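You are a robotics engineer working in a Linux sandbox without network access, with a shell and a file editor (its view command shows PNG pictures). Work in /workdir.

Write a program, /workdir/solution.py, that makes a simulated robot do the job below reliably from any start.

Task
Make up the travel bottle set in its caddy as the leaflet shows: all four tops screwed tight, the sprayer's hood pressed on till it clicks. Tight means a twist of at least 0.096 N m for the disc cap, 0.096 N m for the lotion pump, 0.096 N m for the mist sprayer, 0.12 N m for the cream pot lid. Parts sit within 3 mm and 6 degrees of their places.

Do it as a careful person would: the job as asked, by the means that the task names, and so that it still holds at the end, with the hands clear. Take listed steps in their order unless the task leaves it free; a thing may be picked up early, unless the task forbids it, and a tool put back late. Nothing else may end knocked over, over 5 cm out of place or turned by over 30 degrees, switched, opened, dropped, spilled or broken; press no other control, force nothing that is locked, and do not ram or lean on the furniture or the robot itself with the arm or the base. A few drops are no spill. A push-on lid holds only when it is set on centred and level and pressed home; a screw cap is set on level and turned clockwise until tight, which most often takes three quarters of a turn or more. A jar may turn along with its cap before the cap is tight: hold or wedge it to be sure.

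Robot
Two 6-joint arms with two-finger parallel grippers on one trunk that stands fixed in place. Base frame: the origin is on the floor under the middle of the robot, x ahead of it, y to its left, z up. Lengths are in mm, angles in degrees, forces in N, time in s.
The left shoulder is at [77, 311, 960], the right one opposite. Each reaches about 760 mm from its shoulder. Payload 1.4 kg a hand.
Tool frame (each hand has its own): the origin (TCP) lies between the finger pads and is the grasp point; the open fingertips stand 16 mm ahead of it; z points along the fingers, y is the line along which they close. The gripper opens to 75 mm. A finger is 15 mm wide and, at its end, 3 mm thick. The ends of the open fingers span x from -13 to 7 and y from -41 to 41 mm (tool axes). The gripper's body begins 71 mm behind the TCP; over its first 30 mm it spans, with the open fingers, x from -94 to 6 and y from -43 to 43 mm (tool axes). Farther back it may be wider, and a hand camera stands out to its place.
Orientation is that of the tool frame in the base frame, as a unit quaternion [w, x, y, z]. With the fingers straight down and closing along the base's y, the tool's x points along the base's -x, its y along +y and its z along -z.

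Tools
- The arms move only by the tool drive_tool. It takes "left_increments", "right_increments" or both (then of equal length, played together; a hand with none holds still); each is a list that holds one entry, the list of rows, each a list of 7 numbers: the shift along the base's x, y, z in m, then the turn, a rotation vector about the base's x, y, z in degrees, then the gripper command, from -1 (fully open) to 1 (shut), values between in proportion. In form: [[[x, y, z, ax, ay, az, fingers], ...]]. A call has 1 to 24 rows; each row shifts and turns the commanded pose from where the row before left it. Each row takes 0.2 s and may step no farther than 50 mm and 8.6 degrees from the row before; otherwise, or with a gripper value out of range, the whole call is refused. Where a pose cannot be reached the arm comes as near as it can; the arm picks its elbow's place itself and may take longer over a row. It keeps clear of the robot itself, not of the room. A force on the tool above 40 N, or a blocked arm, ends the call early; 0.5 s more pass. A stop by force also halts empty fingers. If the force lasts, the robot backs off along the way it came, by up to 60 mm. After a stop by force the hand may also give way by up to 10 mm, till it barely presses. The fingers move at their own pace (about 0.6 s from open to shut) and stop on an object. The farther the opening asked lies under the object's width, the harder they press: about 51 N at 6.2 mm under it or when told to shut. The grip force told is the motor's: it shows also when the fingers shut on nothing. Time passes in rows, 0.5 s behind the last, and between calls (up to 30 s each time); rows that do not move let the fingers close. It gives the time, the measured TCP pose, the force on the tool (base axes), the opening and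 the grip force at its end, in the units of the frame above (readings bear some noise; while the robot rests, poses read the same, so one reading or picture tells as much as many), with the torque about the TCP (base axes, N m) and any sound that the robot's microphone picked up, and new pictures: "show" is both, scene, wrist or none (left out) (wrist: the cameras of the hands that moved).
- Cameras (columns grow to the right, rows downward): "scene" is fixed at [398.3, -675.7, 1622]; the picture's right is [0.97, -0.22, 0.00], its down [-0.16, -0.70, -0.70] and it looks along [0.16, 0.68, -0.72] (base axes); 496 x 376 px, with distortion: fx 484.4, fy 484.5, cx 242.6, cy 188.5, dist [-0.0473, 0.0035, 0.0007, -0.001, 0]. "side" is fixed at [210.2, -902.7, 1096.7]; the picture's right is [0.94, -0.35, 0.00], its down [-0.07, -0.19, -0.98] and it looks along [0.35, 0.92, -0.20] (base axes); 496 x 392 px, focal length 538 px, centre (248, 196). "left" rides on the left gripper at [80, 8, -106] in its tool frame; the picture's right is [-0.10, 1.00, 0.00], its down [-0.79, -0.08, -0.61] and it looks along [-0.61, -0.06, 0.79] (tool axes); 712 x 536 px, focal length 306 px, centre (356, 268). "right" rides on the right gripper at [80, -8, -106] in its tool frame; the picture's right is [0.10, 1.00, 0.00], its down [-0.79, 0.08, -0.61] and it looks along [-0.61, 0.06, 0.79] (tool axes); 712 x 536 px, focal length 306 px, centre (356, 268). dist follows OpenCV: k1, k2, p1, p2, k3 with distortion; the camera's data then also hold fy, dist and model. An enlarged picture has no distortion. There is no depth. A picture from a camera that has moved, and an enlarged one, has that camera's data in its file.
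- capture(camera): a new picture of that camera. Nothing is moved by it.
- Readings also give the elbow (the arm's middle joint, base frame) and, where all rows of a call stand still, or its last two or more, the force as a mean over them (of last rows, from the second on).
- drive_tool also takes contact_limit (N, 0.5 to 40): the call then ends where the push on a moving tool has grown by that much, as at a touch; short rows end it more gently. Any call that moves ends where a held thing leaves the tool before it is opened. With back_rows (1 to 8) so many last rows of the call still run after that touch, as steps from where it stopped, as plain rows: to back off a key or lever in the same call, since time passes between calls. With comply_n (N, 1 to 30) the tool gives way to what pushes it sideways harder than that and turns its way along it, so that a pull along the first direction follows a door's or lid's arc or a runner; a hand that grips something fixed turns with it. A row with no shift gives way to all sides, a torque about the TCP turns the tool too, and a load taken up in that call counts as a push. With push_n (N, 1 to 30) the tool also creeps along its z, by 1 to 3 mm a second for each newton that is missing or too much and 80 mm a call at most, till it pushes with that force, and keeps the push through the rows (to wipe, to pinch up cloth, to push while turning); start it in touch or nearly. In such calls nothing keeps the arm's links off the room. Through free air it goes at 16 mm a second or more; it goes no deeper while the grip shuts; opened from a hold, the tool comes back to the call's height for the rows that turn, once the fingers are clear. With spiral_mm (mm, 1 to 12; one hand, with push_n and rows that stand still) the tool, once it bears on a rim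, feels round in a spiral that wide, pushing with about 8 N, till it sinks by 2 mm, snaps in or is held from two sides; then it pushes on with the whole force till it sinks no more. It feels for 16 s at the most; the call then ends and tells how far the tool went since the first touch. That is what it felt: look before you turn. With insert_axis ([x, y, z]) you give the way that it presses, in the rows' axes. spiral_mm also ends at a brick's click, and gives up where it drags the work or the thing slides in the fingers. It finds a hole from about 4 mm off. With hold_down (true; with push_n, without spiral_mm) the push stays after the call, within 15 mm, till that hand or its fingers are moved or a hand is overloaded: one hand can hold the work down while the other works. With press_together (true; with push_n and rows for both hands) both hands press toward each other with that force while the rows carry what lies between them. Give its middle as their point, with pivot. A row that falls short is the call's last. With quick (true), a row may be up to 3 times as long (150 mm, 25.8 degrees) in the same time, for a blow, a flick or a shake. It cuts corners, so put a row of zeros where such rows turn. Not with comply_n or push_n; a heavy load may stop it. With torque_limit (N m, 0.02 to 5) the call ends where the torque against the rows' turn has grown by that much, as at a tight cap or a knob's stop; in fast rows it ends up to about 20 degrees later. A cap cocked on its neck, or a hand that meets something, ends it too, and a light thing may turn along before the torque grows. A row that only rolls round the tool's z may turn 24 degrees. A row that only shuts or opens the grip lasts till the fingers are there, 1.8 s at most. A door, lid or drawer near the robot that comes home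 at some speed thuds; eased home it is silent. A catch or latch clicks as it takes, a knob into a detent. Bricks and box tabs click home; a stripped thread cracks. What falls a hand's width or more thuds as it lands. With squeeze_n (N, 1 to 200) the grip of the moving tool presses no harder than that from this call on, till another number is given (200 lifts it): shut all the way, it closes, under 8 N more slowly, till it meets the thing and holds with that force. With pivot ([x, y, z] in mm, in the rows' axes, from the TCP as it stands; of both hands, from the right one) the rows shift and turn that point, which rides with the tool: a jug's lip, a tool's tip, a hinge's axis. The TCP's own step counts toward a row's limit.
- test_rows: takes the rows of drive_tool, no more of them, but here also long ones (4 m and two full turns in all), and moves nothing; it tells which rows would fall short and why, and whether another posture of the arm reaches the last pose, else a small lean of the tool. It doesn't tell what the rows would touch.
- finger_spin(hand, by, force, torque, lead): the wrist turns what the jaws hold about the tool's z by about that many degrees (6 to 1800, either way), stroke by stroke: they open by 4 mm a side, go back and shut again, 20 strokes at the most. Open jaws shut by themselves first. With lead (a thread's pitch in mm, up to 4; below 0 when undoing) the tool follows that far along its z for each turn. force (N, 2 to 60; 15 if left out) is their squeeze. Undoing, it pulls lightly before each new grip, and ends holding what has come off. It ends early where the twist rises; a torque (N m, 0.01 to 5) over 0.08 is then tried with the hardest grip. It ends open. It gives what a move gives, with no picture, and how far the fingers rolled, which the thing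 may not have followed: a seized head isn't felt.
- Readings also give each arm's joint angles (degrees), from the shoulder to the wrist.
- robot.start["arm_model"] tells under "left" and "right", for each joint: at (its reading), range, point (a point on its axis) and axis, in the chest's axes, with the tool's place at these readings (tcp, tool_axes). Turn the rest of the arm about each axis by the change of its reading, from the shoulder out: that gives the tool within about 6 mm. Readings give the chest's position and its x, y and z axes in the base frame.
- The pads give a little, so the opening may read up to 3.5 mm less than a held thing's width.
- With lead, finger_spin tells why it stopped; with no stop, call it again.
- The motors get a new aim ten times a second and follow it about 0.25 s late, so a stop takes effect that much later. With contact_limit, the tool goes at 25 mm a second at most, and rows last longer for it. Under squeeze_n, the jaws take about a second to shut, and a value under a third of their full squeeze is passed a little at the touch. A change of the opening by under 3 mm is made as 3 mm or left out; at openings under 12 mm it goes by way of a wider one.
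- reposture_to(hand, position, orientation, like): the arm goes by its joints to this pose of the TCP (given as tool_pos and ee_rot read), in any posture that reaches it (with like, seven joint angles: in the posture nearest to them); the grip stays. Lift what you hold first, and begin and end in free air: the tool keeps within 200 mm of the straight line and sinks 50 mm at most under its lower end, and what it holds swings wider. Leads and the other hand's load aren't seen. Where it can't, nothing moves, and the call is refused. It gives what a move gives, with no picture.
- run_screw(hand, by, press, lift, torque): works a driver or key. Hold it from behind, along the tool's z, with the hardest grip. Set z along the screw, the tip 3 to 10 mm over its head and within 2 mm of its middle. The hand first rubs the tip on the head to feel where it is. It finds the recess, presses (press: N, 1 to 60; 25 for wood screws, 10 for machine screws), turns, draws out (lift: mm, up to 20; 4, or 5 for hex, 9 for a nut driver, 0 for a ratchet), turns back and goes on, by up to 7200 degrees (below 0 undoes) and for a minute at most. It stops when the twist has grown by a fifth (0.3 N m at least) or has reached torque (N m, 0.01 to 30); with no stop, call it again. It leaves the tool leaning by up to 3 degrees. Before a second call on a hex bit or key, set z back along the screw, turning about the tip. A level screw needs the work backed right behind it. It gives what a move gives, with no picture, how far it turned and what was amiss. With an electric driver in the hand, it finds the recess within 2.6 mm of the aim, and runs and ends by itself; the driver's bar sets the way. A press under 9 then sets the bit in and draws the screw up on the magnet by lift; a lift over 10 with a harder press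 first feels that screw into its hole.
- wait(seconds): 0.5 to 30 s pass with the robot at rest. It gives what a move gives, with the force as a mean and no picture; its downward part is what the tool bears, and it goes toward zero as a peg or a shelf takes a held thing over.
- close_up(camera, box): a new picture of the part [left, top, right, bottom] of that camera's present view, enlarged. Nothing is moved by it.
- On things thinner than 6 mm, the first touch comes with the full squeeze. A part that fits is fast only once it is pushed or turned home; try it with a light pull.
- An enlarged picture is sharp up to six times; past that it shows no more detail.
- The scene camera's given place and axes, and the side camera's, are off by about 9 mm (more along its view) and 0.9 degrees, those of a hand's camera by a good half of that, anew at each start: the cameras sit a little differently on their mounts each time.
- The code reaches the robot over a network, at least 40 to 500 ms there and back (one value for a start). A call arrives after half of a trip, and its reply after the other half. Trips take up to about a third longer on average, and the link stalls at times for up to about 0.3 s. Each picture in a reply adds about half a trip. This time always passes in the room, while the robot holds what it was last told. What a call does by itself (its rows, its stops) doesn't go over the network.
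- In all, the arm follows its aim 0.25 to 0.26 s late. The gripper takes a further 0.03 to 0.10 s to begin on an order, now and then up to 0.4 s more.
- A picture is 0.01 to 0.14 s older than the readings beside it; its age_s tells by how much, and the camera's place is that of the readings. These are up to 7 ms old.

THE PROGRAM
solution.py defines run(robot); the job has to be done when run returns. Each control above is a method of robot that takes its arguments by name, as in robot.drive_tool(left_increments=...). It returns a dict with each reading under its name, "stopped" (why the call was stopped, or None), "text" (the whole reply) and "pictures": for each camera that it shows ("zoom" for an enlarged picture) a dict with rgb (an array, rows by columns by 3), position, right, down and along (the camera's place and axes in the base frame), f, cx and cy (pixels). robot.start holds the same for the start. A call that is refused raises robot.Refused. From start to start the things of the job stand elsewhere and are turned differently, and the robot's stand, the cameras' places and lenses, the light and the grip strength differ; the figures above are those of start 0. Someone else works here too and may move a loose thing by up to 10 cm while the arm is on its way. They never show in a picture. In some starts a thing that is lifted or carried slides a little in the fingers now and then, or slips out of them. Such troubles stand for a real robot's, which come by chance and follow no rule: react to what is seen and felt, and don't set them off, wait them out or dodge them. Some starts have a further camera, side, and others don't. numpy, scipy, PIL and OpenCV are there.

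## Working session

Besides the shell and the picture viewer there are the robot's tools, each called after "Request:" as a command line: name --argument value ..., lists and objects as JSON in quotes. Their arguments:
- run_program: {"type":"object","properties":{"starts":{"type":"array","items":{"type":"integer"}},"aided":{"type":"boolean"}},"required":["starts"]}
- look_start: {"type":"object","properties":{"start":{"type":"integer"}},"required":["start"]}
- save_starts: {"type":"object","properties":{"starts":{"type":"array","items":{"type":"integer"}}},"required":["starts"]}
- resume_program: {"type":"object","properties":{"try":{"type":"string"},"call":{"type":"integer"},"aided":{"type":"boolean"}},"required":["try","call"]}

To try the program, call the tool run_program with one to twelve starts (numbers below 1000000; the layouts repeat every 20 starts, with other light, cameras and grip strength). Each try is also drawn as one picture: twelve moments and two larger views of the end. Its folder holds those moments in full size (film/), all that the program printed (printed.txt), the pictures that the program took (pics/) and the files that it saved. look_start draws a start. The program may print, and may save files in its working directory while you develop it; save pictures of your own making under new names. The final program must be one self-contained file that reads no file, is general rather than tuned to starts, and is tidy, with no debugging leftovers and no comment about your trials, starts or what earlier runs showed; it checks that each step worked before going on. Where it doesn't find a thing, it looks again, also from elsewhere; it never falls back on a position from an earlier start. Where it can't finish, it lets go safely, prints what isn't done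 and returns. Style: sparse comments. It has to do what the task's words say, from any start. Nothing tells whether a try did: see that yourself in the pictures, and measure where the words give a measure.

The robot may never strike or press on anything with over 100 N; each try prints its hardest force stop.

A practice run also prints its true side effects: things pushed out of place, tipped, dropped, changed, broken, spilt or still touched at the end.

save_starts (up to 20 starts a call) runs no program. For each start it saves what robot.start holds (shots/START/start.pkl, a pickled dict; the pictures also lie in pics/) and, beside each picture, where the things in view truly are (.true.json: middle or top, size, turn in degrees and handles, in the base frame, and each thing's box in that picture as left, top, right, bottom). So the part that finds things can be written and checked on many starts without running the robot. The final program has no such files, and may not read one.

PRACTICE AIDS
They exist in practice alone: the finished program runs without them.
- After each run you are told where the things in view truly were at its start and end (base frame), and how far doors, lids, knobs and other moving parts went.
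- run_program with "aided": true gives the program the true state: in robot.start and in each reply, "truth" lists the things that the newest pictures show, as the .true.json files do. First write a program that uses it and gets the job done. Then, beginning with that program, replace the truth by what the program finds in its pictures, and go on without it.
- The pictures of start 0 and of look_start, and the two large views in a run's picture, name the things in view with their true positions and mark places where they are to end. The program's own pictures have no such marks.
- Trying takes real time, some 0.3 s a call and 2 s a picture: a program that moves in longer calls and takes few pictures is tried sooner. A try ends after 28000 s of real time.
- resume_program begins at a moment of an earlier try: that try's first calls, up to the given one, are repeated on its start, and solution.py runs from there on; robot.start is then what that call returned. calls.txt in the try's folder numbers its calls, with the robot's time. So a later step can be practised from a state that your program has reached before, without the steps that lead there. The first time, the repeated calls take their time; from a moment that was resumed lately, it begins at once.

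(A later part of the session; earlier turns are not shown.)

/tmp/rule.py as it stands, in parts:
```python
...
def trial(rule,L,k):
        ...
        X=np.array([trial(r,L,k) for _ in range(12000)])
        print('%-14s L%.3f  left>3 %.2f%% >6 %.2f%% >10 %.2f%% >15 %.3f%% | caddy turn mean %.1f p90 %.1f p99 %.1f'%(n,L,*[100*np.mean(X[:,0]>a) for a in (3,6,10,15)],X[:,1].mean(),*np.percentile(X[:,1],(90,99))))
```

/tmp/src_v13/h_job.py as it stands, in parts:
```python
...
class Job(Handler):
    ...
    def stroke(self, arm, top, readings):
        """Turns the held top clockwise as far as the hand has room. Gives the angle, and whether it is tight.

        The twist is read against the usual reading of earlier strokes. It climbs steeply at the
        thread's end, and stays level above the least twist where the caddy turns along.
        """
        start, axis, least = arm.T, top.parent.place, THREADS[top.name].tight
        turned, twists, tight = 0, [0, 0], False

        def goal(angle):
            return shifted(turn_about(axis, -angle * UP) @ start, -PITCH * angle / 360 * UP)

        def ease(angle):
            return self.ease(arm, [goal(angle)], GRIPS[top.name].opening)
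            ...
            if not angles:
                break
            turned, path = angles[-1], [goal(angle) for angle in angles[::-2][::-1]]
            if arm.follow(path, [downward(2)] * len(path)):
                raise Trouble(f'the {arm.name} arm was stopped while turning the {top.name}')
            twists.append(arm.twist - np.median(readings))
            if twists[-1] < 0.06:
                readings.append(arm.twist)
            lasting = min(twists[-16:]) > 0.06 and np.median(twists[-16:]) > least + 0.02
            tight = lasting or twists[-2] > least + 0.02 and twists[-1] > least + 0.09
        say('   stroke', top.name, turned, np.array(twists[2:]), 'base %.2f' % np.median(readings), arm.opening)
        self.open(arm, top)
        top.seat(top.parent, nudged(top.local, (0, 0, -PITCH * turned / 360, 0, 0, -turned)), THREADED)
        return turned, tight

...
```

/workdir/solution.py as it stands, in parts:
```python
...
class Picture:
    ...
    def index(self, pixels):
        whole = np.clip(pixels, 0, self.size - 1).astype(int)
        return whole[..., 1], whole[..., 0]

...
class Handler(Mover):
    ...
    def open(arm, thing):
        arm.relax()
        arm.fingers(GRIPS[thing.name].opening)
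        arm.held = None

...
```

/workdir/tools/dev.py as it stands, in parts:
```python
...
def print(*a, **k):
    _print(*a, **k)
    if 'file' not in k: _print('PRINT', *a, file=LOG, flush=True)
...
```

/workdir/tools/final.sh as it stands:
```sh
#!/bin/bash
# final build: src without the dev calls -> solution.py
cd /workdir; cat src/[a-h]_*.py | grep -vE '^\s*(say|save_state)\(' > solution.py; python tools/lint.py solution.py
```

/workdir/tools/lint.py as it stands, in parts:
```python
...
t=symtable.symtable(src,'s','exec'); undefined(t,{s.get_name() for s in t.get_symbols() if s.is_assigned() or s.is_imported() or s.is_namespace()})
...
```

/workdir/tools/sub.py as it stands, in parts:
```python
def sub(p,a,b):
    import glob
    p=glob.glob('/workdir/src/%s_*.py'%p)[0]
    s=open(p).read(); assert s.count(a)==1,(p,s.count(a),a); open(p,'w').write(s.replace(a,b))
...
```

```bash
cd /workdir && python - <<'E'
exec(open('tools/sub.py').read())
sub('h','''        The twist is read against the usual reading of earlier strokes. It climbs steeply at the
        thread's end, and stays level above the least twist where the caddy turns along.
''','''        The twist is read against the usual reading of earlier strokes. It climbs as the top seats and
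        jumps at the thread's end; where the caddy turns along, it stays level above the least twist.
''')
sub('h','''            lasting = min(twists[-16:]) > 0.06 and np.median(twists[-16:]) > least + 0.02
            tight = lasting or twists[-2] > least + 0.02 and twists[-1] > least + 0.09
''','''            jumped = twists[-2] > least + 0.02 and twists[-1] > least + 0.14
            high = min(twists[-7:]) > least and twists[-6] > least + 0.07
            lasting = min(twists[-16:]) > 0.06 and np.median(twists[-16:]) > least + 0.02
            tight = jumped or high or lasting
''')
E
diff /tmp/src_v13/h_job.py src/h_job.py; python - <<'E'
src=open('/tmp/rule.py').read()
exec(src[:src.index("R={")])
r=lambda t,L: lasting(t,L) or t[-2]>L+.02 and t[-1]>L+.14 or min(t[-7:])>L and t[-6]>L+.07
for L,k in ((.096,1),(.12,1.21)):
    X=np.array([trial(r,L,k) for _ in range(15000)])
    print('L%.3f  left>3 %.2f%% >6 %.2f%% >10 %.2f%% >15 %.3f%% | caddy turn mean %.1f p90 %.1f p99 %.1f'%(L,*[100*np.mean(X[:,0]>a) for a in (3,6,10,15)],X[:,1].mean(),*np.percentile(X[:,1],(90,99))))
E
cd /workdir && tools/build.sh tools/dev.py tools/full.py && tail -5 solution.py; df -h /workdir | tail -1
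```

```text
55,56c55,56
<         The twist is read against the usual reading of earlier strokes. It climbs steeply at the
<         thread's end, and stays level above the least twist where the caddy turns along.
---
>         The twist is read against the usual reading of earlier strokes. It climbs as the top seats and
>         jumps at the thread's end; where the caddy turns along, it stays level above the least twist.
77a78,79
>             jumped = twists[-2] > least + 0.02 and twists[-1] > least + 0.14
>             high = min(twists[-7:]) > least and twists[-6] > least + 0.07
79c81
<             tight = lasting or twists[-2] > least + 0.02 and twists[-1] > least + 0.09
---
>             tight = jumped or high or lasting
L0.096  left>3 3.33% >6 1.25% >10 0.35% >15 0.013% | caddy turn mean 1.3 p90 4.3 p99 11.3
L0.120  left>3 3.99% >6 1.35% >10 0.22% >15 0.000% | caddy turn mean 0.9 p90 2.7 p99 9.5
    S=cls(g['Replay']('/workdir/runs/'+(base or run))); load_state(S,'/workdir/runs/%s/state_%s.pkl'%(run,tag)); S.robot=robot
    for a in S.arms: a.robot=robot
    robot.n=pickle.load(open('/workdir/runs/%s/state_%s.pkl'%(run,tag),'rb'))['n']
    return S
run = guarded(run)
/dev/vda        252G   17G   66G  20% /
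```

Request:
run_program --starts '[330,331,332,333,334,335,336,337,338,339]' --aided true

```text
start 330: the program ran to its end; ended at 1775 s after 1021 calls; force stops 0; side effects: none; picture: runs/040_start330/film.png
truly, at the start (base frame, mm): green refill bottle middle [500.0, 235.0, 792.0], turned -90.0 degrees; orange refill bottle middle [500.0, 160.0, 792.0], turned -90.0 degrees; blue refill bottle middle [500.0, 85.0, 792.0], turned -90.0 degrees; pink cream pot middle [500.0, 5.0, 773.0], turned -90.0 degrees; disc cap middle [490.0, -75.0, 760.0], turned -90.0 degrees; lotion pump middle [656.0, -110.0, 803.0], turned -90.0 degrees; mist sprayer middle [660.0, -185.0, 802.0], turned -90.0 degrees; sprayer hood middle [555.0, -185.0, 761.0], turned 180.0 degrees; cream pot lid middle [480.0, -160.0, 756.0], turned -90.0 degrees; grey work board middle [575.0, 25.0, 777.0], turned -90.0 degrees; bottle caddy middle [655.0, 110.0, 765.0], turned -90.0 degrees
truly, at the end (base frame, mm): green refill bottle middle [658.0, 210.0, 798.0], turned -93.0 degrees; orange refill bottle middle [655.0, 145.0, 798.0], turned -95.0 degrees; blue refill bottle middle [652.0, 81.0, 798.0], turned -94.0 degrees; pink cream pot middle [649.0, 16.0, 779.0], turned -94.0 degrees; disc cap middle [658.0, 210.0, 843.0], turned -56.0 degrees; lotion pump middle [651.0, 146.0, 820.0], turned -99.0 degrees; mist sprayer middle [652.0, 81.0, 819.0], turned -22.0 degrees; sprayer hood middle [652.0, 81.0, 861.0], turned -129.0 degrees; cream pot lid middle [649.0, 16.0, 803.0], turned -61.0 degrees; hair towel middle [576.0, 576.0, 763.0], its own corners [[556.0, 567.0, 745.0], [682.0, 479.0, 748.0], [667.0, 660.0, 745.0], [465.0, 712.0, 745.0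]], 33% lying open
The set is made up.

start 331: the program ran to its end; ended at 1896 s after 1093 calls; force stops 0; side effects: none; picture: runs/040_start331/film.png
truly, at the start (base frame, mm): green refill bottle middle [500.0, 235.0, 792.0], turned -90.0 degrees; orange refill bottle middle [500.0, 160.0, 792.0], turned -90.0 degrees; blue refill bottle middle [500.0, 85.0, 792.0], turned -90.0 degrees; pink cream pot middle [500.0, 5.0, 773.0], turned -90.0 degrees; disc cap middle [490.0, -75.0, 760.0], turned -90.0 degrees; lotion pump middle [656.0, -110.0, 803.0], turned -90.0 degrees; mist sprayer middle [660.0, -185.0, 802.0], turned -90.0 degrees; sprayer hood middle [555.0, -185.0, 761.0], turned 180.0 degrees; cream pot lid middle [480.0, -160.0, 756.0], turned -90.0 degrees; grey work board middle [575.0, 25.0, 777.0], turned -90.0 degrees; bottle caddy middle [655.0, 110.0, 765.0], turned -90.0 degrees
truly, at the end (base frame, mm): green refill bottle middle [658.0, 209.0, 798.0], turned -93.0 degrees; orange refill bottle middle [654.0, 145.0, 798.0], turned -95.0 degrees; blue refill bottle middle [651.0, 81.0, 798.0], turned -94.0 degrees; pink cream pot middle [647.0, 15.0, 779.0], turned -95.0 degrees; disc cap middle [658.0, 209.0, 843.0], turned -57.0 degrees; lotion pump middle [650.0, 145.0, 820.0], turned -94.0 degrees; mist sprayer middle [651.0, 81.0, 819.0], turned -20.0 degrees; sprayer hood middle [651.0, 81.0, 861.0], turned -166.0 degrees; cream pot lid middle [647.0, 15.0, 803.0], turned -48.0 degrees; hair towel middle [576.0, 576.0, 763.0], its own corners [[556.0, 567.0, 745.0], [682.0, 479.0, 748.0], [667.0, 660.0, 745.0], [465.0, 712.0, 745.0]], 33% lying open; bottle caddy middle [652.0, 113.0, 765.0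], turned -93.0 degrees
The set is made up.

start 332: the program ran to its end; ended at 1708 s after 977 calls; force stops 0; side effects: none; picture: runs/040_start332/film.png
truly, at the start (base frame, mm): green refill bottle middle [500.0, 235.0, 792.0], turned -90.0 degrees; orange refill bottle middle [500.0, 160.0, 792.0], turned -90.0 degrees; blue refill bottle middle [500.0, 85.0, 792.0], turned -90.0 degrees; pink cream pot middle [500.0, 5.0, 773.0], turned -90.0 degrees; disc cap middle [490.0, -75.0, 760.0], turned -90.0 degrees; lotion pump middle [656.0, -110.0, 803.0], turned -90.0 degrees; mist sprayer middle [660.0, -185.0, 802.0], turned -90.0 degrees; sprayer hood middle [555.0, -185.0, 761.0], turned 180.0 degrees; cream pot lid middle [480.0, -160.0, 756.0], turned -90.0 degrees; grey work board middle [575.0, 25.0, 777.0], turned -90.0 degrees
truly, at the end (base frame, mm): green refill bottle middle [657.0, 208.0, 798.0], turned -91.0 degrees; orange refill bottle middle [655.0, 144.0, 798.0], turned -94.0 degrees; blue refill bottle middle [654.0, 80.0, 798.0], turned -91.0 degrees; pink cream pot middle [652.0, 14.0, 779.0], turned -93.0 degrees; disc cap middle [657.0, 208.0, 843.0], turned -52.0 degrees; lotion pump middle [652.0, 145.0, 820.0], turned -93.0 degrees; mist sprayer middle [654.0, 80.0, 819.0], turned -55.0 degrees; sprayer hood middle [654.0, 80.0, 861.0], turned -122.0 degrees; cream pot lid middle [652.0, 14.0, 803.0], turned -51.0 degrees; hair towel middle [576.0, 576.0, 763.0], its own corners [[556.0, 567.0, 745.0], [682.0, 479.0, 748.0], [667.0, 660.0, 745.0], [465.0, 712.0, 745.0]], 33% lying open; bottle caddy middle [654.0, 112.0, 765.0], turned -91.0 degrees
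The set is made up.

start 333: the program ran to its end; ended at 1602 s after 1027 calls; force stops 0; side effects: none; picture: runs/040_start333/film.png
truly, at the start (base frame, mm): green refill bottle middle [500.0, 235.0, 792.0], turned -90.0 degrees; orange refill bottle middle [500.0, 160.0, 792.0], turned -90.0 degrees; blue refill bottle middle [500.0, 85.0, 792.0], turned -90.0 degrees; pink cream pot middle [500.0, 5.0, 773.0], turned -90.0 degrees; disc cap middle [490.0, -75.0, 760.0], turned -90.0 degrees; lotion pump middle [656.0, -110.0, 803.0], turned -90.0 degrees; mist sprayer middle [660.0, -185.0, 802.0], turned -90.0 degrees; sprayer hood middle [555.0, -185.0, 761.0], turned 180.0 degrees; cream pot lid middle [480.0, -160.0, 756.0], turned -90.0 degrees; grey work board middle [575.0, 25.0, 777.0], turned -90.0 degrees; bottle caddy middle [655.0, 110.0, 765.0], turned -90.0 degrees
truly, at the end (base frame, mm): green refill bottle middle [655.0, 208.0, 798.0], turned -93.0 degrees; orange refill bottle middle [652.0, 144.0, 798.0], turned -95.0 degrees; blue refill bottle middle [650.0, 81.0, 798.0], turned -92.0 degrees; pink cream pot middle [647.0, 14.0, 779.0], turned -94.0 degrees; disc cap middle [655.0, 208.0, 843.0], turned -50.0 degrees; lotion pump middle [649.0, 144.0, 820.0], turned -92.0 degrees; mist sprayer middle [650.0, 81.0, 819.0], turned -44.0 degrees; sprayer hood middle [650.0, 81.0, 861.0], turned -117.0 degrees; cream pot lid middle [647.0, 14.0, 803.0], turned -87.0 degrees; hair towel middle [576.0, 576.0, 763.0], its own corners [[556.0, 567.0, 745.0], [682.0, 479.0, 748.0], [667.0, 660.0, 745.0], [465.0, 712.0, 745.0]], 33% lying open; bottle caddy middle [651.0, 112.0, 765.0], turned -92.0 degrees
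The set is made up.

start 334: the program ran to its end; ended at 1641 s after 999 calls; force stops 0; side effects: none; picture: runs/040_start334/film.png
truly, at the start (base frame, mm): green refill bottle middle [500.0, 235.0, 792.0], turned -90.0 degrees; orange refill bottle middle [500.0, 160.0, 792.0], turned -90.0 degrees; blue refill bottle middle [500.0, 85.0, 792.0], turned -90.0 degrees; pink cream pot middle [500.0, 5.0, 773.0], turned -90.0 degrees; disc cap middle [490.0, -75.0, 760.0], turned -90.0 degrees; lotion pump middle [656.0, -110.0, 803.0], turned -90.0 degrees; mist sprayer middle [660.0, -185.0, 802.0], turned -90.0 degrees; sprayer hood middle [555.0, -185.0, 761.0], turned 180.0 degrees; cream pot lid middle [480.0, -160.0, 756.0], turned -90.0 degrees; grey work board middle [575.0, 25.0, 777.0], turned -90.0 degrees; bottle caddy middle [655.0, 110.0, 765.0], turned -90.0 degrees
truly, at the end (base frame, mm): green refill bottle middle [654.0, 210.0, 798.0], turned -93.0 degrees; orange refill bottle middle [650.0, 145.0, 798.0], turned -96.0 degrees; blue refill bottle middle [646.0, 82.0, 798.0], turned -94.0 degrees; pink cream pot middle [641.0, 16.0, 779.0], turned -96.0 degrees; disc cap middle [654.0, 210.0, 843.0], turned -50.0 degrees; lotion pump middle [646.0, 146.0, 820.0], turned -95.0 degrees; mist sprayer middle [646.0, 82.0, 819.0], turned -57.0 degrees; sprayer hood middle [646.0, 82.0, 861.0], turned -118.0 degrees; cream pot lid middle [641.0, 16.0, 803.0], turned -82.0 degrees; hair towel middle [576.0, 576.0, 763.0], its own corners [[556.0, 567.0, 745.0], [682.0, 479.0, 748.0], [667.0, 660.0, 745.0], [465.0, 712.0, 745.0]], 33% lying open; bottle caddy middle [647.0, 114.0, 765.0], turned -94.0 degrees
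The set is made up.

start 335: the program ran to its end; ended at 2203 s after 1120 calls; force stops 0; side effects: none; picture: runs/040_start335/film.png
truly, at the start (base frame, mm): green refill bottle middle [500.0, 235.0, 792.0], turned -90.0 degrees; orange refill bottle middle [500.0, 160.0, 792.0], turned -90.0 degrees; blue refill bottle middle [500.0, 85.0, 792.0], turned -90.0 degrees; pink cream pot middle [500.0, 5.0, 773.0], turned -90.0 degrees; disc cap middle [490.0, -75.0, 760.0], turned -90.0 degrees; lotion pump middle [656.0, -110.0, 803.0], turned -90.0 degrees; mist sprayer middle [660.0, -185.0, 802.0], turned -90.0 degrees; sprayer hood middle [555.0, -185.0, 761.0], turned 180.0 degrees; cream pot lid middle [480.0, -160.0, 756.0], turned -90.0 degrees; grey work board middle [575.0, 25.0, 777.0], turned -90.0 degrees; bottle caddy middle [655.0, 110.0, 765.0], turned -90.0 degrees
truly, at the end (base frame, mm): green refill bottle middle [659.0, 207.0, 798.0], turned -93.0 degrees; orange refill bottle middle [657.0, 143.0, 798.0], turned -93.0 degrees; blue refill bottle middle [654.0, 78.0, 798.0], turned -92.0 degrees; pink cream pot middle [651.0, 12.0, 779.0], turned -94.0 degrees; disc cap middle [659.0, 207.0, 843.0], turned -58.0 degrees; lotion pump middle [653.0, 143.0, 820.0], turned -93.0 degrees; mist sprayer middle [654.0, 78.0, 819.0], turned -34.0 degrees; sprayer hood middle [654.0, 78.0, 861.0], turned 178.0 degrees; cream pot lid middle [651.0, 12.0, 803.0], turned -60.0 degrees; hair towel middle [576.0, 576.0, 763.0], its own corners [[556.0, 567.0, 745.0], [682.0, 479.0, 748.0], [667.0, 660.0, 745.0], [465.0, 712.0, 745.0]], 33% lying open; bottle caddy middle [655.0, 110.0, 765.0], turned -92.0 degrees
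The set is made up.

start 336: the program ran to its end; ended at 1757 s after 1069 calls; force stops 0; side effects: none; picture: runs/040_start336/film.png
truly, at the start (base frame, mm): green refill bottle middle [500.0, 235.0, 792.0], turned -90.0 degrees; orange refill bottle middle [500.0, 160.0, 792.0], turned -90.0 degrees; blue refill bottle middle [500.0, 85.0, 792.0], turned -90.0 degrees; pink cream pot middle [500.0, 5.0, 773.0], turned -90.0 degrees; disc cap middle [490.0, -75.0, 760.0], turned -90.0 degrees; lotion pump middle [656.0, -110.0, 803.0], turned -90.0 degrees; mist sprayer middle [660.0, -185.0, 802.0], turned -90.0 degrees; sprayer hood middle [555.0, -185.0, 761.0], turned 180.0 degrees; cream pot lid middle [480.0, -160.0, 756.0], turned -90.0 degrees; grey work board middle [575.0, 25.0, 777.0], turned -90.0 degrees; bottle caddy middle [655.0, 110.0, 765.0], turned -90.0 degrees
truly, at the end (base frame, mm): green refill bottle middle [662.0, 208.0, 798.0], turned -91.0 degrees; orange refill bottle middle [660.0, 144.0, 798.0], turned -91.0 degrees; blue refill bottle middle [658.0, 78.0, 798.0], turned -92.0 degrees; pink cream pot middle [657.0, 13.0, 779.0], turned -94.0 degrees; disc cap middle [662.0, 208.0, 843.0], turned -68.0 degrees; lotion pump middle [657.0, 144.0, 820.0], turned -91.0 degrees; mist sprayer middle [658.0, 78.0, 819.0], turned -41.0 degrees; sprayer hood middle [658.0, 78.0, 861.0], turned 175.0 degrees; cream pot lid middle [657.0, 13.0, 803.0], turned -87.0 degrees; hair towel middle [576.0, 576.0, 763.0], its own corners [[556.0, 567.0, 745.0], [682.0, 479.0, 748.0], [667.0, 660.0, 745.0], [465.0, 712.0, 745.0]], 33% lying open
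The set is made up.

start 337: the program ran to its end; ended at 1915 s after 1057 calls; force stops 0; side effects: none; picture: runs/040_start337/film.png
truly, at the start (base frame, mm): green refill bottle middle [500.0, 235.0, 792.0], turned -90.0 degrees; orange refill bottle middle [500.0, 160.0, 792.0], turned -90.0 degrees; blue refill bottle middle [500.0, 85.0, 792.0], turned -90.0 degrees; pink cream pot middle [500.0, 5.0, 773.0], turned -90.0 degrees; disc cap middle [490.0, -75.0, 760.0], turned -90.0 degrees; lotion pump middle [656.0, -110.0, 803.0], turned -90.0 degrees; mist sprayer middle [660.0, -185.0, 802.0], turned -90.0 degrees; sprayer hood middle [555.0, -185.0, 761.0], turned 180.0 degrees; cream pot lid middle [480.0, -160.0, 756.0], turned -90.0 degrees; hair towel middle [576.0, 576.0, 763.0], its own corners [[556.0, 567.0, 745.0], [682.0, 479.0, 748.0], [667.0, 660.0, 745.0], [465.0, 712.0, 745.0]], 33% lying open
truly, at the end (base frame, mm): green refill bottle middle [658.0, 208.0, 798.0], turned -93.0 degrees; orange refill bottle middle [654.0, 144.0, 798.0], turned -95.0 degrees; blue refill bottle middle [650.0, 79.0, 798.0], turned -94.0 degrees; pink cream pot middle [646.0, 14.0, 779.0], turned -95.0 degrees; disc cap middle [658.0, 208.0, 843.0], turned -59.0 degrees; lotion pump middle [650.0, 144.0, 820.0], turned -94.0 degrees; mist sprayer middle [650.0, 79.0, 819.0], turned -35.0 degrees; sprayer hood middle [650.0, 79.0, 861.0], turned -178.0 degrees; cream pot lid middle [646.0, 14.0, 803.0], turned -57.0 degrees; hair towel middle [576.0, 576.0, 763.0], its own corners [[556.0, 567.0, 745.0], [682.0, 479.0, 748.0], [667.0, 660.0, 745.0], [465.0, 712.0, 745.0]], 33% lying open
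The set is made up.

start 338: the program ran to its end; ended at 2111 s after 1170 calls; force stops 0; side effects: none; picture: runs/040_start338/film.png
truly, at the start (base frame, mm): green refill bottle middle [500.0, 235.0, 792.0], turned -90.0 degrees; orange refill bottle middle [500.0, 160.0, 792.0], turned -90.0 degrees; blue refill bottle middle [500.0, 85.0, 792.0], turned -90.0 degrees; pink cream pot middle [500.0, 5.0, 773.0], turned -90.0 degrees; disc cap middle [490.0, -75.0, 760.0], turned -90.0 degrees; lotion pump middle [656.0, -110.0, 803.0], turned -90.0 degrees; mist sprayer middle [660.0, -185.0, 802.0], turned -90.0 degrees; sprayer hood middle [555.0, -185.0, 761.0], turned 180.0 degrees; cream pot lid middle [480.0, -160.0, 756.0], turned -90.0 degrees; hair towel middle [576.0, 576.0, 763.0], its own corners [[556.0, 567.0, 745.0], [682.0, 479.0, 748.0], [667.0, 660.0, 745.0], [465.0, 712.0, 745.0]], 33% lying open
truly, at the end (base frame, mm): green refill bottle middle [666.0, 212.0, 798.0], turned -93.0 degrees; orange refill bottle middle [662.0, 148.0, 798.0], turned -95.0 degrees; blue refill bottle middle [659.0, 83.0, 798.0], turned -95.0 degrees; pink cream pot middle [654.0, 18.0, 779.0], turned -96.0 degrees; disc cap middle [666.0, 212.0, 843.0], turned -59.0 degrees; lotion pump middle [659.0, 148.0, 820.0], turned -95.0 degrees; mist sprayer middle [659.0, 83.0, 819.0], turned -44.0 degrees; sprayer hood middle [659.0, 83.0, 861.0], turned -179.0 degrees; cream pot lid middle [654.0, 18.0, 803.0], turned -95.0 degrees; hair towel middle [576.0, 576.0, 763.0], its own corners [[556.0, 567.0, 745.0], [682.0, 479.0, 748.0], [667.0, 660.0, 745.0], [465.0, 712.0, 745.0]], 33% lying open; bottle caddy middle [660.0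, 116.0, 765.0], turned -94.0 degrees
The set is made up.

start 339: the program ran to its end; ended at 1747 s after 1065 calls; force stops 0; side effects: none; picture: runs/040_start339/film.png
truly, at the start (base frame, mm): green refill bottle middle [500.0, 235.0, 792.0], turned -90.0 degrees; orange refill bottle middle [500.0, 160.0, 792.0], turned -90.0 degrees; blue refill bottle middle [500.0, 85.0, 792.0], turned -90.0 degrees; pink cream pot middle [500.0, 5.0, 773.0], turned -90.0 degrees; disc cap middle [490.0, -75.0, 760.0], turned -90.0 degrees; lotion pump middle [656.0, -110.0, 803.0], turned -90.0 degrees; mist sprayer middle [660.0, -185.0, 802.0], turned -90.0 degrees; sprayer hood middle [555.0, -185.0, 761.0], turned 180.0 degrees; cream pot lid middle [480.0, -160.0, 756.0], turned -90.0 degrees; grey work board middle [575.0, 25.0, 777.0], turned -90.0 degrees; bottle caddy middle [655.0, 110.0, 765.0], turned -90.0 degrees
truly, at the end (base frame, mm): green refill bottle middle [656.0, 207.0, 798.0], turned -93.0 degrees; orange refill bottle middle [654.0, 143.0, 798.0], turned -94.0 degrees; blue refill bottle middle [652.0, 78.0, 798.0], turned -92.0 degrees; pink cream pot middle [649.0, 13.0, 779.0], turned -94.0 degrees; disc cap middle [656.0, 207.0, 843.0], turned -59.0 degrees; lotion pump middle [651.0, 143.0, 820.0], turned -94.0 degrees; mist sprayer middle [652.0, 78.0, 819.0], turned -48.0 degrees; sprayer hood middle [652.0, 78.0, 861.0], turned -176.0 degrees; cream pot lid middle [649.0, 13.0, 803.0], turned -41.0 degrees; hair towel middle [576.0, 576.0, 763.0], its own corners [[556.0, 567.0, 745.0], [682.0, 479.0, 748.0], [667.0, 660.0, 745.0], [465.0, 712.0, 745.0]], 33% lying open; bottle caddy middle [653.0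, 111.0, 765.0], turned -92.0 degrees
The set is made up.
```

```bash
cd /workdir; python tools/short.py 'runs/040_*'; for d in runs/040_*; do echo "$d: $(grep -hE '^TROUBLE|^DROPPED|^SLID|thud|RIGHTING' $d/log.txt | cut -c1-70 | tr '\n' ';')"; done | cut -c1-420; for d in runs/040_*; do grep -B12 -h "^TIGHT" $d/log.txt | grep stroke | sed -E 's/.*stroke ([a-z]+).*[[ ](-?[0-9.]+) *\] base.*/\1 \2/' | tr '\n' ' '; echo; done; cp -r src /tmp/src_v14; tools/final.sh; awk 'length>120' solution.py | wc -l; diff /tmp/sol_v13.py solution.py; cp solution.py /tmp/sol_v14.py
```

```text
disc [-1, -1, -1, 0, 0, 0, 0, 0, 1, 1]
pump [-1, -1, -1, -1, 0, 0, 0, 0, 0, 0]
sprayer [-1, -1, 0, 0, 0, 0, 0, 1, 1, 1]
lid [0, 0, 0, 0, 0, 0, 0, 0, 1, 1]
runs/040_start330: SLID orange [ 0.63 -0.   -4.09  0.02 -4.87 -0.04];SLID sprayer [ 0.    0.17 -3.31  1.   -0.62  0.07];SLID hood [ 0.33  0.05 -2.21  0.36 -1.75 -0.02];
runs/040_start331: SLID green [ 0.45 -0.01 -4.54  0.1  -4.08  0.02];
runs/040_start332: 
runs/040_start333: 
runs/040_start334: SLID blue [ 0.88  0.12 -3.71  0.23 -2.65  0.51];
runs/040_start335: TROUBLE ['pot'] the left arm was stopped: stopped in row 8 (left hand);DROPPED pot;
runs/040_start336: TROUBLE ['disc'] the disc is not where it was;
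runs/040_start337: 
runs/040_start338: 
runs/040_start339: SLID orange [-0.28  0.02 -4.61 -0.03 -2.01 -0.01];TROUBLE ['lid'] the lid is not where it was;
disc 0.14 pump 0.3 sprayer 0.39 lid 0.31 
disc 0.25 pump 0.29 sprayer 0.26 lid 0.33 
disc 0.32 pump 0.28 sprayer 0.28 lid 0.41 
disc 0.31 pump 0.19 sprayer 0.29 lid 0.27 
disc 0.27 pump 0.29 sprayer 0.19 lid 0.31 
disc 0.29 pump 0.25 sprayer 0.26 lid 0.28 
disc 0.29 pump 0.3 sprayer 0.15 lid 0.37 
disc 0.32 pump 0.27 sprayer 0.26 lid 0.36 
disc 0.32 pump 0.3 sprayer 0.25 lid 0.28 
disc 0.26 pump 0.25 sprayer 0.33 lid 0.38 
unused local review total
2085 lines 99541 bytes
0
1901,1902c1901,1902
<         The twist is read against the usual reading of earlier strokes. It climbs steeply at the
<         thread's end, and stays level above the least twist where the caddy turns along.
---
>         The twist is read against the usual reading of earlier strokes. It climbs as the top seats and
>         jumps at the thread's end; where the caddy turns along, it stays level above the least twist.
1923a1924,1925
>             jumped = twists[-2] > least + 0.02 and twists[-1] > least + 0.14
>             high = min(twists[-7:]) > least and twists[-6] > least + 0.07
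1925c1927
<             tight = lasting or twists[-2] > least + 0.02 and twists[-1] > least + 0.09
---
>             tight = jumped or high or lasting
```

Request:
run_program --starts '[340,341,342,343,344,345,346,347,348,349]'

```text
start 340: the program ran to its end; ended at 1914 s after 1017 calls; force stops 0; side effects: none; picture: runs/041_start340/film.png
truly, at the start (base frame, mm): green refill bottle middle [500.0, 235.0, 792.0], turned -90.0 degrees; orange refill bottle middle [500.0, 160.0, 792.0], turned -90.0 degrees; blue refill bottle middle [500.0, 85.0, 792.0], turned -90.0 degrees; pink cream pot middle [500.0, 5.0, 773.0], turned -90.0 degrees; disc cap middle [490.0, -75.0, 760.0], turned -90.0 degrees; lotion pump middle [656.0, -110.0, 803.0], turned -90.0 degrees; mist sprayer middle [660.0, -185.0, 802.0], turned -90.0 degrees; sprayer hood middle [555.0, -185.0, 761.0], turned 180.0 degrees; cream pot lid middle [480.0, -160.0, 756.0], turned -90.0 degrees; grey work board middle [575.0, 25.0, 777.0], turned -90.0 degrees; hair towel middle [576.0, 576.0, 763.0], its own corners [[556.0, 567.0, 745.0], [682.0, 479.0, 748.0], [667.0, 660.0, 745.0], [465.0, 712.0, 745.0]], 33% lying open
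truly, at the end (base frame, mm): green refill bottle middle [653.0, 212.0, 798.0], turned -98.0 degrees; orange refill bottle middle [646.0, 149.0, 798.0], turned -99.0 degrees; blue refill bottle middle [639.0, 86.0, 798.0], turned -96.0 degrees; pink cream pot middle [631.0, 19.0, 779.0], turned -99.0 degrees; disc cap middle [653.0, 212.0, 843.0], turned -46.0 degrees; lotion pump middle [642.0, 149.0, 820.0], turned -98.0 degrees; mist sprayer middle [639.0, 86.0, 819.0], turned -37.0 degrees; sprayer hood middle [639.0, 86.0, 861.0], turned -148.0 degrees; cream pot lid middle [631.0, 19.0, 803.0], turned -83.0 degrees; hair towel middle [576.0, 576.0, 763.0], its own corners [[556.0, 567.0, 745.0], [682.0, 479.0, 748.0], [667.0, 660.0, 745.0], [465.0, 712.0, 745.0]], 33% lying open; bottle caddy middle [642.0, 117.0, 765.0], turned -96.0 degrees
The set is made up.

start 341: the program ran to its end; ended at 1568 s after 986 calls; force stops 0; side effects: none; picture: runs/041_start341/film.png
truly, at the start (base frame, mm): green refill bottle middle [500.0, 235.0, 792.0], turned -90.0 degrees; orange refill bottle middle [500.0, 160.0, 792.0], turned -90.0 degrees; blue refill bottle middle [500.0, 85.0, 792.0], turned -90.0 degrees; pink cream pot middle [500.0, 5.0, 773.0], turned -90.0 degrees; disc cap middle [490.0, -75.0, 760.0], turned -90.0 degrees; lotion pump middle [656.0, -110.0, 803.0], turned -90.0 degrees; mist sprayer middle [660.0, -185.0, 802.0], turned -90.0 degrees; sprayer hood middle [555.0, -185.0, 761.0], turned 180.0 degrees; cream pot lid middle [480.0, -160.0, 756.0], turned -90.0 degrees; grey work board middle [575.0, 25.0, 777.0], turned -90.0 degrees; bottle caddy middle [655.0, 110.0, 765.0], turned -90.0 degrees
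truly, at the end (base frame, mm): green refill bottle middle [657.0, 209.0, 798.0], turned -92.0 degrees; orange refill bottle middle [654.0, 145.0, 798.0], turned -95.0 degrees; blue refill bottle middle [651.0, 82.0, 798.0], turned -93.0 degrees; pink cream pot middle [648.0, 15.0, 779.0], turned -95.0 degrees; disc cap middle [657.0, 209.0, 843.0], turned -49.0 degrees; lotion pump middle [651.0, 145.0, 820.0], turned -94.0 degrees; mist sprayer middle [651.0, 82.0, 819.0], turned -37.0 degrees; sprayer hood middle [651.0, 82.0, 861.0], turned -118.0 degrees; cream pot lid middle [648.0, 15.0, 803.0], turned -88.0 degrees; hair towel middle [576.0, 576.0, 763.0], its own corners [[556.0, 567.0, 745.0], [682.0, 479.0, 748.0], [667.0, 660.0, 745.0], [465.0, 712.0, 745.0]], 33% lying open; bottle caddy middle [653.0, 113.0, 765.0], turned -93.0 degrees
The set is made up.

start 342: the program ran to its end; ended at 1913 s after 1041 calls; force stops 0; side effects: none; picture: runs/041_start342/film.png
truly, at the start (base frame, mm): green refill bottle middle [500.0, 235.0, 792.0], turned -90.0 degrees; orange refill bottle middle [500.0, 160.0, 792.0], turned -90.0 degrees; blue refill bottle middle [500.0, 85.0, 792.0], turned -90.0 degrees; pink cream pot middle [500.0, 5.0, 773.0], turned -90.0 degrees; disc cap middle [490.0, -75.0, 760.0], turned -90.0 degrees; lotion pump middle [656.0, -110.0, 803.0], turned -90.0 degrees; mist sprayer middle [660.0, -185.0, 802.0], turned -90.0 degrees; sprayer hood middle [555.0, -185.0, 761.0], turned 180.0 degrees; cream pot lid middle [480.0, -160.0, 756.0], turned -90.0 degrees; grey work board middle [575.0, 25.0, 777.0], turned -90.0 degrees; bottle caddy middle [655.0, 110.0, 765.0], turned -90.0 degrees
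truly, at the end (base frame, mm): green refill bottle middle [655.0, 210.0, 798.0], turned -93.0 degrees; orange refill bottle middle [653.0, 146.0, 798.0], turned -95.0 degrees; blue refill bottle middle [649.0, 81.0, 798.0], turned -92.0 degrees; pink cream pot middle [647.0, 16.0, 779.0], turned -95.0 degrees; disc cap middle [655.0, 210.0, 843.0], turned -50.0 degrees; lotion pump middle [649.0, 146.0, 820.0], turned -94.0 degrees; mist sprayer middle [649.0, 81.0, 819.0], turned -58.0 degrees; sprayer hood middle [649.0, 81.0, 861.0], turned -117.0 degrees; cream pot lid middle [647.0, 16.0, 803.0], turned -89.0 degrees; hair towel middle [576.0, 576.0, 763.0], its own corners [[556.0, 567.0, 745.0], [682.0, 479.0, 748.0], [667.0, 660.0, 745.0], [465.0, 712.0, 745.0]], 33% lying open; bottle caddy middle [651.0, 114.0, 765.0], turned -93.0 degrees
The set is made up.

start 343: the program ran to its end; ended at 1748 s after 999 calls; force stops 0; side effects: none; picture: runs/041_start343/film.png
truly, at the start (base frame, mm): green refill bottle middle [500.0, 235.0, 792.0], turned -90.0 degrees; orange refill bottle middle [500.0, 160.0, 792.0], turned -90.0 degrees; blue refill bottle middle [500.0, 85.0, 792.0], turned -90.0 degrees; pink cream pot middle [500.0, 5.0, 773.0], turned -90.0 degrees; disc cap middle [490.0, -75.0, 760.0], turned -90.0 degrees; lotion pump middle [656.0, -110.0, 803.0], turned -90.0 degrees; mist sprayer middle [660.0, -185.0, 802.0], turned -90.0 degrees; sprayer hood middle [555.0, -185.0, 761.0], turned 180.0 degrees; cream pot lid middle [480.0, -160.0, 756.0], turned -90.0 degrees; grey work board middle [575.0, 25.0, 777.0], turned -90.0 degrees; bottle caddy middle [655.0, 110.0, 765.0], turned -90.0 degrees
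truly, at the end (base frame, mm): green refill bottle middle [657.0, 207.0, 798.0], turned -97.0 degrees; orange refill bottle middle [652.0, 143.0, 798.0], turned -97.0 degrees; blue refill bottle middle [647.0, 79.0, 798.0], turned -94.0 degrees; pink cream pot middle [642.0, 13.0, 779.0], turned -97.0 degrees; disc cap middle [657.0, 207.0, 843.0], turned -60.0 degrees; lotion pump middle [649.0, 143.0, 820.0], turned -96.0 degrees; mist sprayer middle [647.0, 79.0, 819.0], turned -34.0 degrees; sprayer hood middle [647.0, 79.0, 861.0], turned -120.0 degrees; cream pot lid middle [642.0, 13.0, 803.0], turned -65.0 degrees; hair towel middle [576.0, 576.0, 763.0], its own corners [[556.0, 567.0, 745.0], [682.0, 479.0, 748.0], [667.0, 660.0, 745.0], [465.0, 712.0, 745.0]], 33% lying open
The set is made up.

start 344: the program ran to its end; ended at 1617 s after 979 calls; force stops 0; side effects: none; picture: runs/041_start344/film.png
truly, at the start (base frame, mm): green refill bottle middle [500.0, 235.0, 792.0], turned -90.0 degrees; orange refill bottle middle [500.0, 160.0, 792.0], turned -90.0 degrees; blue refill bottle middle [500.0, 85.0, 792.0], turned -90.0 degrees; pink cream pot middle [500.0, 5.0, 773.0], turned -90.0 degrees; disc cap middle [490.0, -75.0, 760.0], turned -90.0 degrees; lotion pump middle [656.0, -110.0, 803.0], turned -90.0 degrees; mist sprayer middle [660.0, -185.0, 802.0], turned -90.0 degrees; sprayer hood middle [555.0, -185.0, 761.0], turned 180.0 degrees; cream pot lid middle [480.0, -160.0, 756.0], turned -90.0 degrees; grey work board middle [575.0, 25.0, 777.0], turned -90.0 degrees; bottle caddy middle [655.0, 110.0, 765.0], turned -90.0 degrees
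truly, at the end (base frame, mm): green refill bottle middle [655.0, 208.0, 798.0], turned -97.0 degrees; orange refill bottle middle [649.0, 145.0, 798.0], turned -97.0 degrees; blue refill bottle middle [643.0, 80.0, 798.0], turned -95.0 degrees; pink cream pot middle [636.0, 15.0, 779.0], turned -98.0 degrees; disc cap middle [655.0, 208.0, 843.0], turned -60.0 degrees; lotion pump middle [645.0, 145.0, 820.0], turned -96.0 degrees; mist sprayer middle [643.0, 80.0, 819.0], turned -47.0 degrees; sprayer hood middle [643.0, 80.0, 861.0], turned -118.0 degrees; cream pot lid middle [636.0, 15.0, 803.0], turned -51.0 degrees; hair towel middle [576.0, 576.0, 763.0], its own corners [[556.0, 567.0, 745.0], [682.0, 479.0, 748.0], [667.0, 660.0, 745.0], [465.0, 712.0, 745.0]], 33% lying open; bottle caddy middle [646.0, 112.0, 765.0], turned -96.0 degrees
The set is made up.

start 345: the program ran to its end; ended at 1646 s after 1017 calls; force stops 0; side effects: none; picture: runs/041_start345/film.png
truly, at the start (base frame, mm): green refill bottle middle [500.0, 235.0, 792.0], turned -90.0 degrees; orange refill bottle middle [500.0, 160.0, 792.0], turned -90.0 degrees; blue refill bottle middle [500.0, 85.0, 792.0], turned -90.0 degrees; pink cream pot middle [500.0, 5.0, 773.0], turned -90.0 degrees; disc cap middle [490.0, -75.0, 760.0], turned -90.0 degrees; lotion pump middle [656.0, -110.0, 803.0], turned -90.0 degrees; mist sprayer middle [660.0, -185.0, 802.0], turned -90.0 degrees; sprayer hood middle [555.0, -185.0, 761.0], turned 180.0 degrees; cream pot lid middle [480.0, -160.0, 756.0], turned -90.0 degrees; grey work board middle [575.0, 25.0, 777.0], turned -90.0 degrees; bottle caddy middle [655.0, 110.0, 765.0], turned -90.0 degrees
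truly, at the end (base frame, mm): green refill bottle middle [655.0, 209.0, 798.0], turned -92.0 degrees; orange refill bottle middle [653.0, 145.0, 798.0], turned -92.0 degrees; blue refill bottle middle [651.0, 81.0, 798.0], turned -91.0 degrees; pink cream pot middle [649.0, 15.0, 779.0], turned -94.0 degrees; disc cap middle [655.0, 209.0, 843.0], turned -52.0 degrees; lotion pump middle [650.0, 145.0, 820.0], turned -92.0 degrees; mist sprayer middle [651.0, 81.0, 819.0], turned -34.0 degrees; sprayer hood middle [651.0, 81.0, 861.0], turned -119.0 degrees; cream pot lid middle [649.0, 15.0, 803.0], turned -57.0 degrees; hair towel middle [576.0, 576.0, 763.0], its own corners [[556.0, 567.0, 745.0], [682.0, 479.0, 748.0], [667.0, 660.0, 745.0], [465.0, 712.0, 745.0]], 33% lying open
The set is made up.

start 346: the program ran to its end; ended at 1841 s after 1112 calls; force stops 0; side effects: none; picture: runs/041_start346/film.png
truly, at the start (base frame, mm): green refill bottle middle [500.0, 235.0, 792.0], turned -90.0 degrees; orange refill bottle middle [500.0, 160.0, 792.0], turned -90.0 degrees; blue refill bottle middle [500.0, 85.0, 792.0], turned -90.0 degrees; pink cream pot middle [500.0, 5.0, 773.0], turned -90.0 degrees; disc cap middle [490.0, -75.0, 760.0], turned -90.0 degrees; lotion pump middle [656.0, -110.0, 803.0], turned -90.0 degrees; mist sprayer middle [660.0, -185.0, 802.0], turned -90.0 degrees; sprayer hood middle [555.0, -185.0, 761.0], turned 180.0 degrees; cream pot lid middle [480.0, -160.0, 756.0], turned -90.0 degrees; hair towel middle [576.0, 576.0, 763.0], its own corners [[556.0, 567.0, 745.0], [682.0, 479.0, 748.0], [667.0, 660.0, 745.0], [465.0, 712.0, 745.0]], 33% lying open
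truly, at the end (base frame, mm): green refill bottle middle [668.0, 211.0, 798.0], turned -94.0 degrees; orange refill bottle middle [663.0, 147.0, 798.0], turned -96.0 degrees; blue refill bottle middle [659.0, 84.0, 798.0], turned -94.0 degrees; pink cream pot middle [653.0, 18.0, 779.0], turned -97.0 degrees; disc cap middle [668.0, 211.0, 843.0], turned -53.0 degrees; lotion pump middle [660.0, 148.0, 820.0], turned -95.0 degrees; mist sprayer middle [659.0, 84.0, 819.0], turned -76.0 degrees; sprayer hood middle [659.0, 84.0, 861.0], turned -112.0 degrees; cream pot lid middle [653.0, 18.0, 803.0], turned -88.0 degrees; hair towel middle [576.0, 576.0, 763.0], its own corners [[556.0, 567.0, 745.0], [682.0, 479.0, 748.0], [667.0, 660.0, 745.0], [465.0, 712.0, 745.0]], 33% lying open; bottle caddy middle [661.0, 115.0, 765.0], turned -94.0 degrees
The set is made up.

start 347: the program ran to its end; ended at 1604 s after 1001 calls; force stops 0; side effects: none; picture: runs/041_start347/film.png
truly, at the start (base frame, mm): green refill bottle middle [500.0, 235.0, 792.0], turned -90.0 degrees; orange refill bottle middle [500.0, 160.0, 792.0], turned -90.0 degrees; blue refill bottle middle [500.0, 85.0, 792.0], turned -90.0 degrees; pink cream pot middle [500.0, 5.0, 773.0], turned -90.0 degrees; disc cap middle [490.0, -75.0, 760.0], turned -90.0 degrees; lotion pump middle [656.0, -110.0, 803.0], turned -90.0 degrees; mist sprayer middle [660.0, -185.0, 802.0], turned -90.0 degrees; sprayer hood middle [555.0, -185.0, 761.0], turned 180.0 degrees; cream pot lid middle [480.0, -160.0, 756.0], turned -90.0 degrees; hair towel middle [576.0, 576.0, 763.0], its own corners [[556.0, 567.0, 745.0], [682.0, 479.0, 748.0], [667.0, 660.0, 745.0],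 [465.0, 712.0, 745.0]], 33% lying open
truly, at the end (base frame, mm): green refill bottle middle [657.0, 208.0, 798.0], turned -91.0 degrees; orange refill bottle middle [654.0, 144.0, 798.0], turned -94.0 degrees; blue refill bottle middle [652.0, 80.0, 798.0], turned -92.0 degrees; pink cream pot middle [650.0, 14.0, 779.0], turned -94.0 degrees; disc cap middle [657.0, 208.0, 843.0], turned -53.0 degrees; lotion pump middle [651.0, 144.0, 820.0], turned -90.0 degrees; mist sprayer middle [652.0, 80.0, 819.0], turned -31.0 degrees; sprayer hood middle [652.0, 80.0, 861.0], turned -172.0 degrees; cream pot lid middle [650.0, 14.0, 803.0], turned -57.0 degrees; hair towel middle [576.0, 576.0, 763.0], its own corners [[556.0, 567.0, 745.0], [682.0, 479.0, 748.0], [667.0, 660.0, 745.0], [465.0, 712.0, 745.0]], 33% lying open; bottle caddy middle [653.0, 112.0, 765.0], turned -92.0 degrees
The set is made up.

start 348: the program ran to its end; ended at 1645 s after 1015 calls; force stops 0; side effects: none; picture: runs/041_start348/film.png
truly, at the start (base frame, mm): green refill bottle middle [500.0, 235.0, 792.0], turned -90.0 degrees; orange refill bottle middle [500.0, 160.0, 792.0], turned -90.0 degrees; blue refill bottle middle [500.0, 85.0, 792.0], turned -90.0 degrees; pink cream pot middle [500.0, 5.0, 773.0], turned -90.0 degrees; disc cap middle [490.0, -75.0, 760.0], turned -90.0 degrees; lotion pump middle [656.0, -110.0, 803.0], turned -90.0 degrees; mist sprayer middle [660.0, -185.0, 802.0], turned -90.0 degrees; sprayer hood middle [555.0, -185.0, 761.0], turned 180.0 degrees; cream pot lid middle [480.0, -160.0, 756.0], turned -90.0 degrees; hair towel middle [576.0, 576.0, 763.0], its own corners [[556.0, 567.0, 745.0], [682.0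, 479.0, 748.0], [667.0, 660.0, 745.0], [465.0, 712.0, 745.0]], 33% lying open
truly, at the end (base frame, mm): green refill bottle middle [655.0, 209.0, 798.0], turned -94.0 degrees; orange refill bottle middle [652.0, 145.0, 798.0], turned -96.0 degrees; blue refill bottle middle [648.0, 81.0, 798.0], turned -93.0 degrees; pink cream pot middle [644.0, 16.0, 779.0], turned -96.0 degrees; disc cap middle [655.0, 209.0, 843.0], turned -58.0 degrees; lotion pump middle [648.0, 146.0, 820.0], turned -94.0 degrees; mist sprayer middle [648.0, 81.0, 819.0], turned -43.0 degrees; sprayer hood middle [648.0, 81.0, 861.0], turned 180.0 degrees; cream pot lid middle [644.0, 16.0, 803.0], turned -43.0 degrees; hair towel middle [576.0, 576.0, 763.0], its own corners [[556.0, 567.0, 745.0], [682.0, 479.0, 748.0], [667.0, 660.0, 745.0], [465.0, 712.0, 745.0]], 33% lying open; bottle caddy middle [650.0, 113.0, 765.0], turned -93.0 degrees
The set is made up.

start 349: the program ran to its end; ended at 1717 s after 1090 calls; force stops 0; side effects: none; picture: runs/041_start349/film.png
truly, at the start (base frame, mm): green refill bottle middle [500.0, 235.0, 792.0], turned -90.0 degrees; orange refill bottle middle [500.0, 160.0, 792.0], turned -90.0 degrees; blue refill bottle middle [500.0, 85.0, 792.0], turned -90.0 degrees; pink cream pot middle [500.0, 5.0, 773.0], turned -90.0 degrees; disc cap middle [490.0, -75.0, 760.0], turned -90.0 degrees; lotion pump middle [656.0, -110.0, 803.0], turned -90.0 degrees; mist sprayer middle [660.0, -185.0, 802.0], turned -90.0 degrees; sprayer hood middle [555.0, -185.0, 761.0], turned 180.0 degrees; cream pot lid middle [480.0, -160.0, 756.0], turned -90.0 degrees; hair towel middle [576.0, 576.0, 763.0], its own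 corners [[556.0, 567.0, 745.0], [682.0, 479.0, 748.0], [667.0, 660.0, 745.0], [465.0, 712.0, 745.0]], 33% lying open
truly, at the end (base frame, mm): green refill bottle middle [659.0, 207.0, 798.0], turned -92.0 degrees; orange refill bottle middle [657.0, 143.0, 798.0], turned -94.0 degrees; blue refill bottle middle [655.0, 78.0, 798.0], turned -92.0 degrees; pink cream pot middle [654.0, 13.0, 779.0], turned -94.0 degrees; disc cap middle [659.0, 207.0, 843.0], turned -58.0 degrees; lotion pump middle [654.0, 143.0, 820.0], turned -93.0 degrees; mist sprayer middle [655.0, 78.0, 819.0], turned -42.0 degrees; sprayer hood middle [655.0, 78.0, 861.0], turned -169.0 degrees; cream pot lid middle [654.0, 13.0, 803.0], turned -97.0 degrees; hair towel middle [576.0, 576.0, 763.0], its own corners [[556.0, 567.0, 745.0], [682.0, 479.0, 748.0], [667.0, 660.0, 745.0], [465.0, 712.0, 745.0]], 33% lying open; bottle caddy middle [656.0, 111.0, 765.0], turned -92.0 degrees
The set is made up.
```

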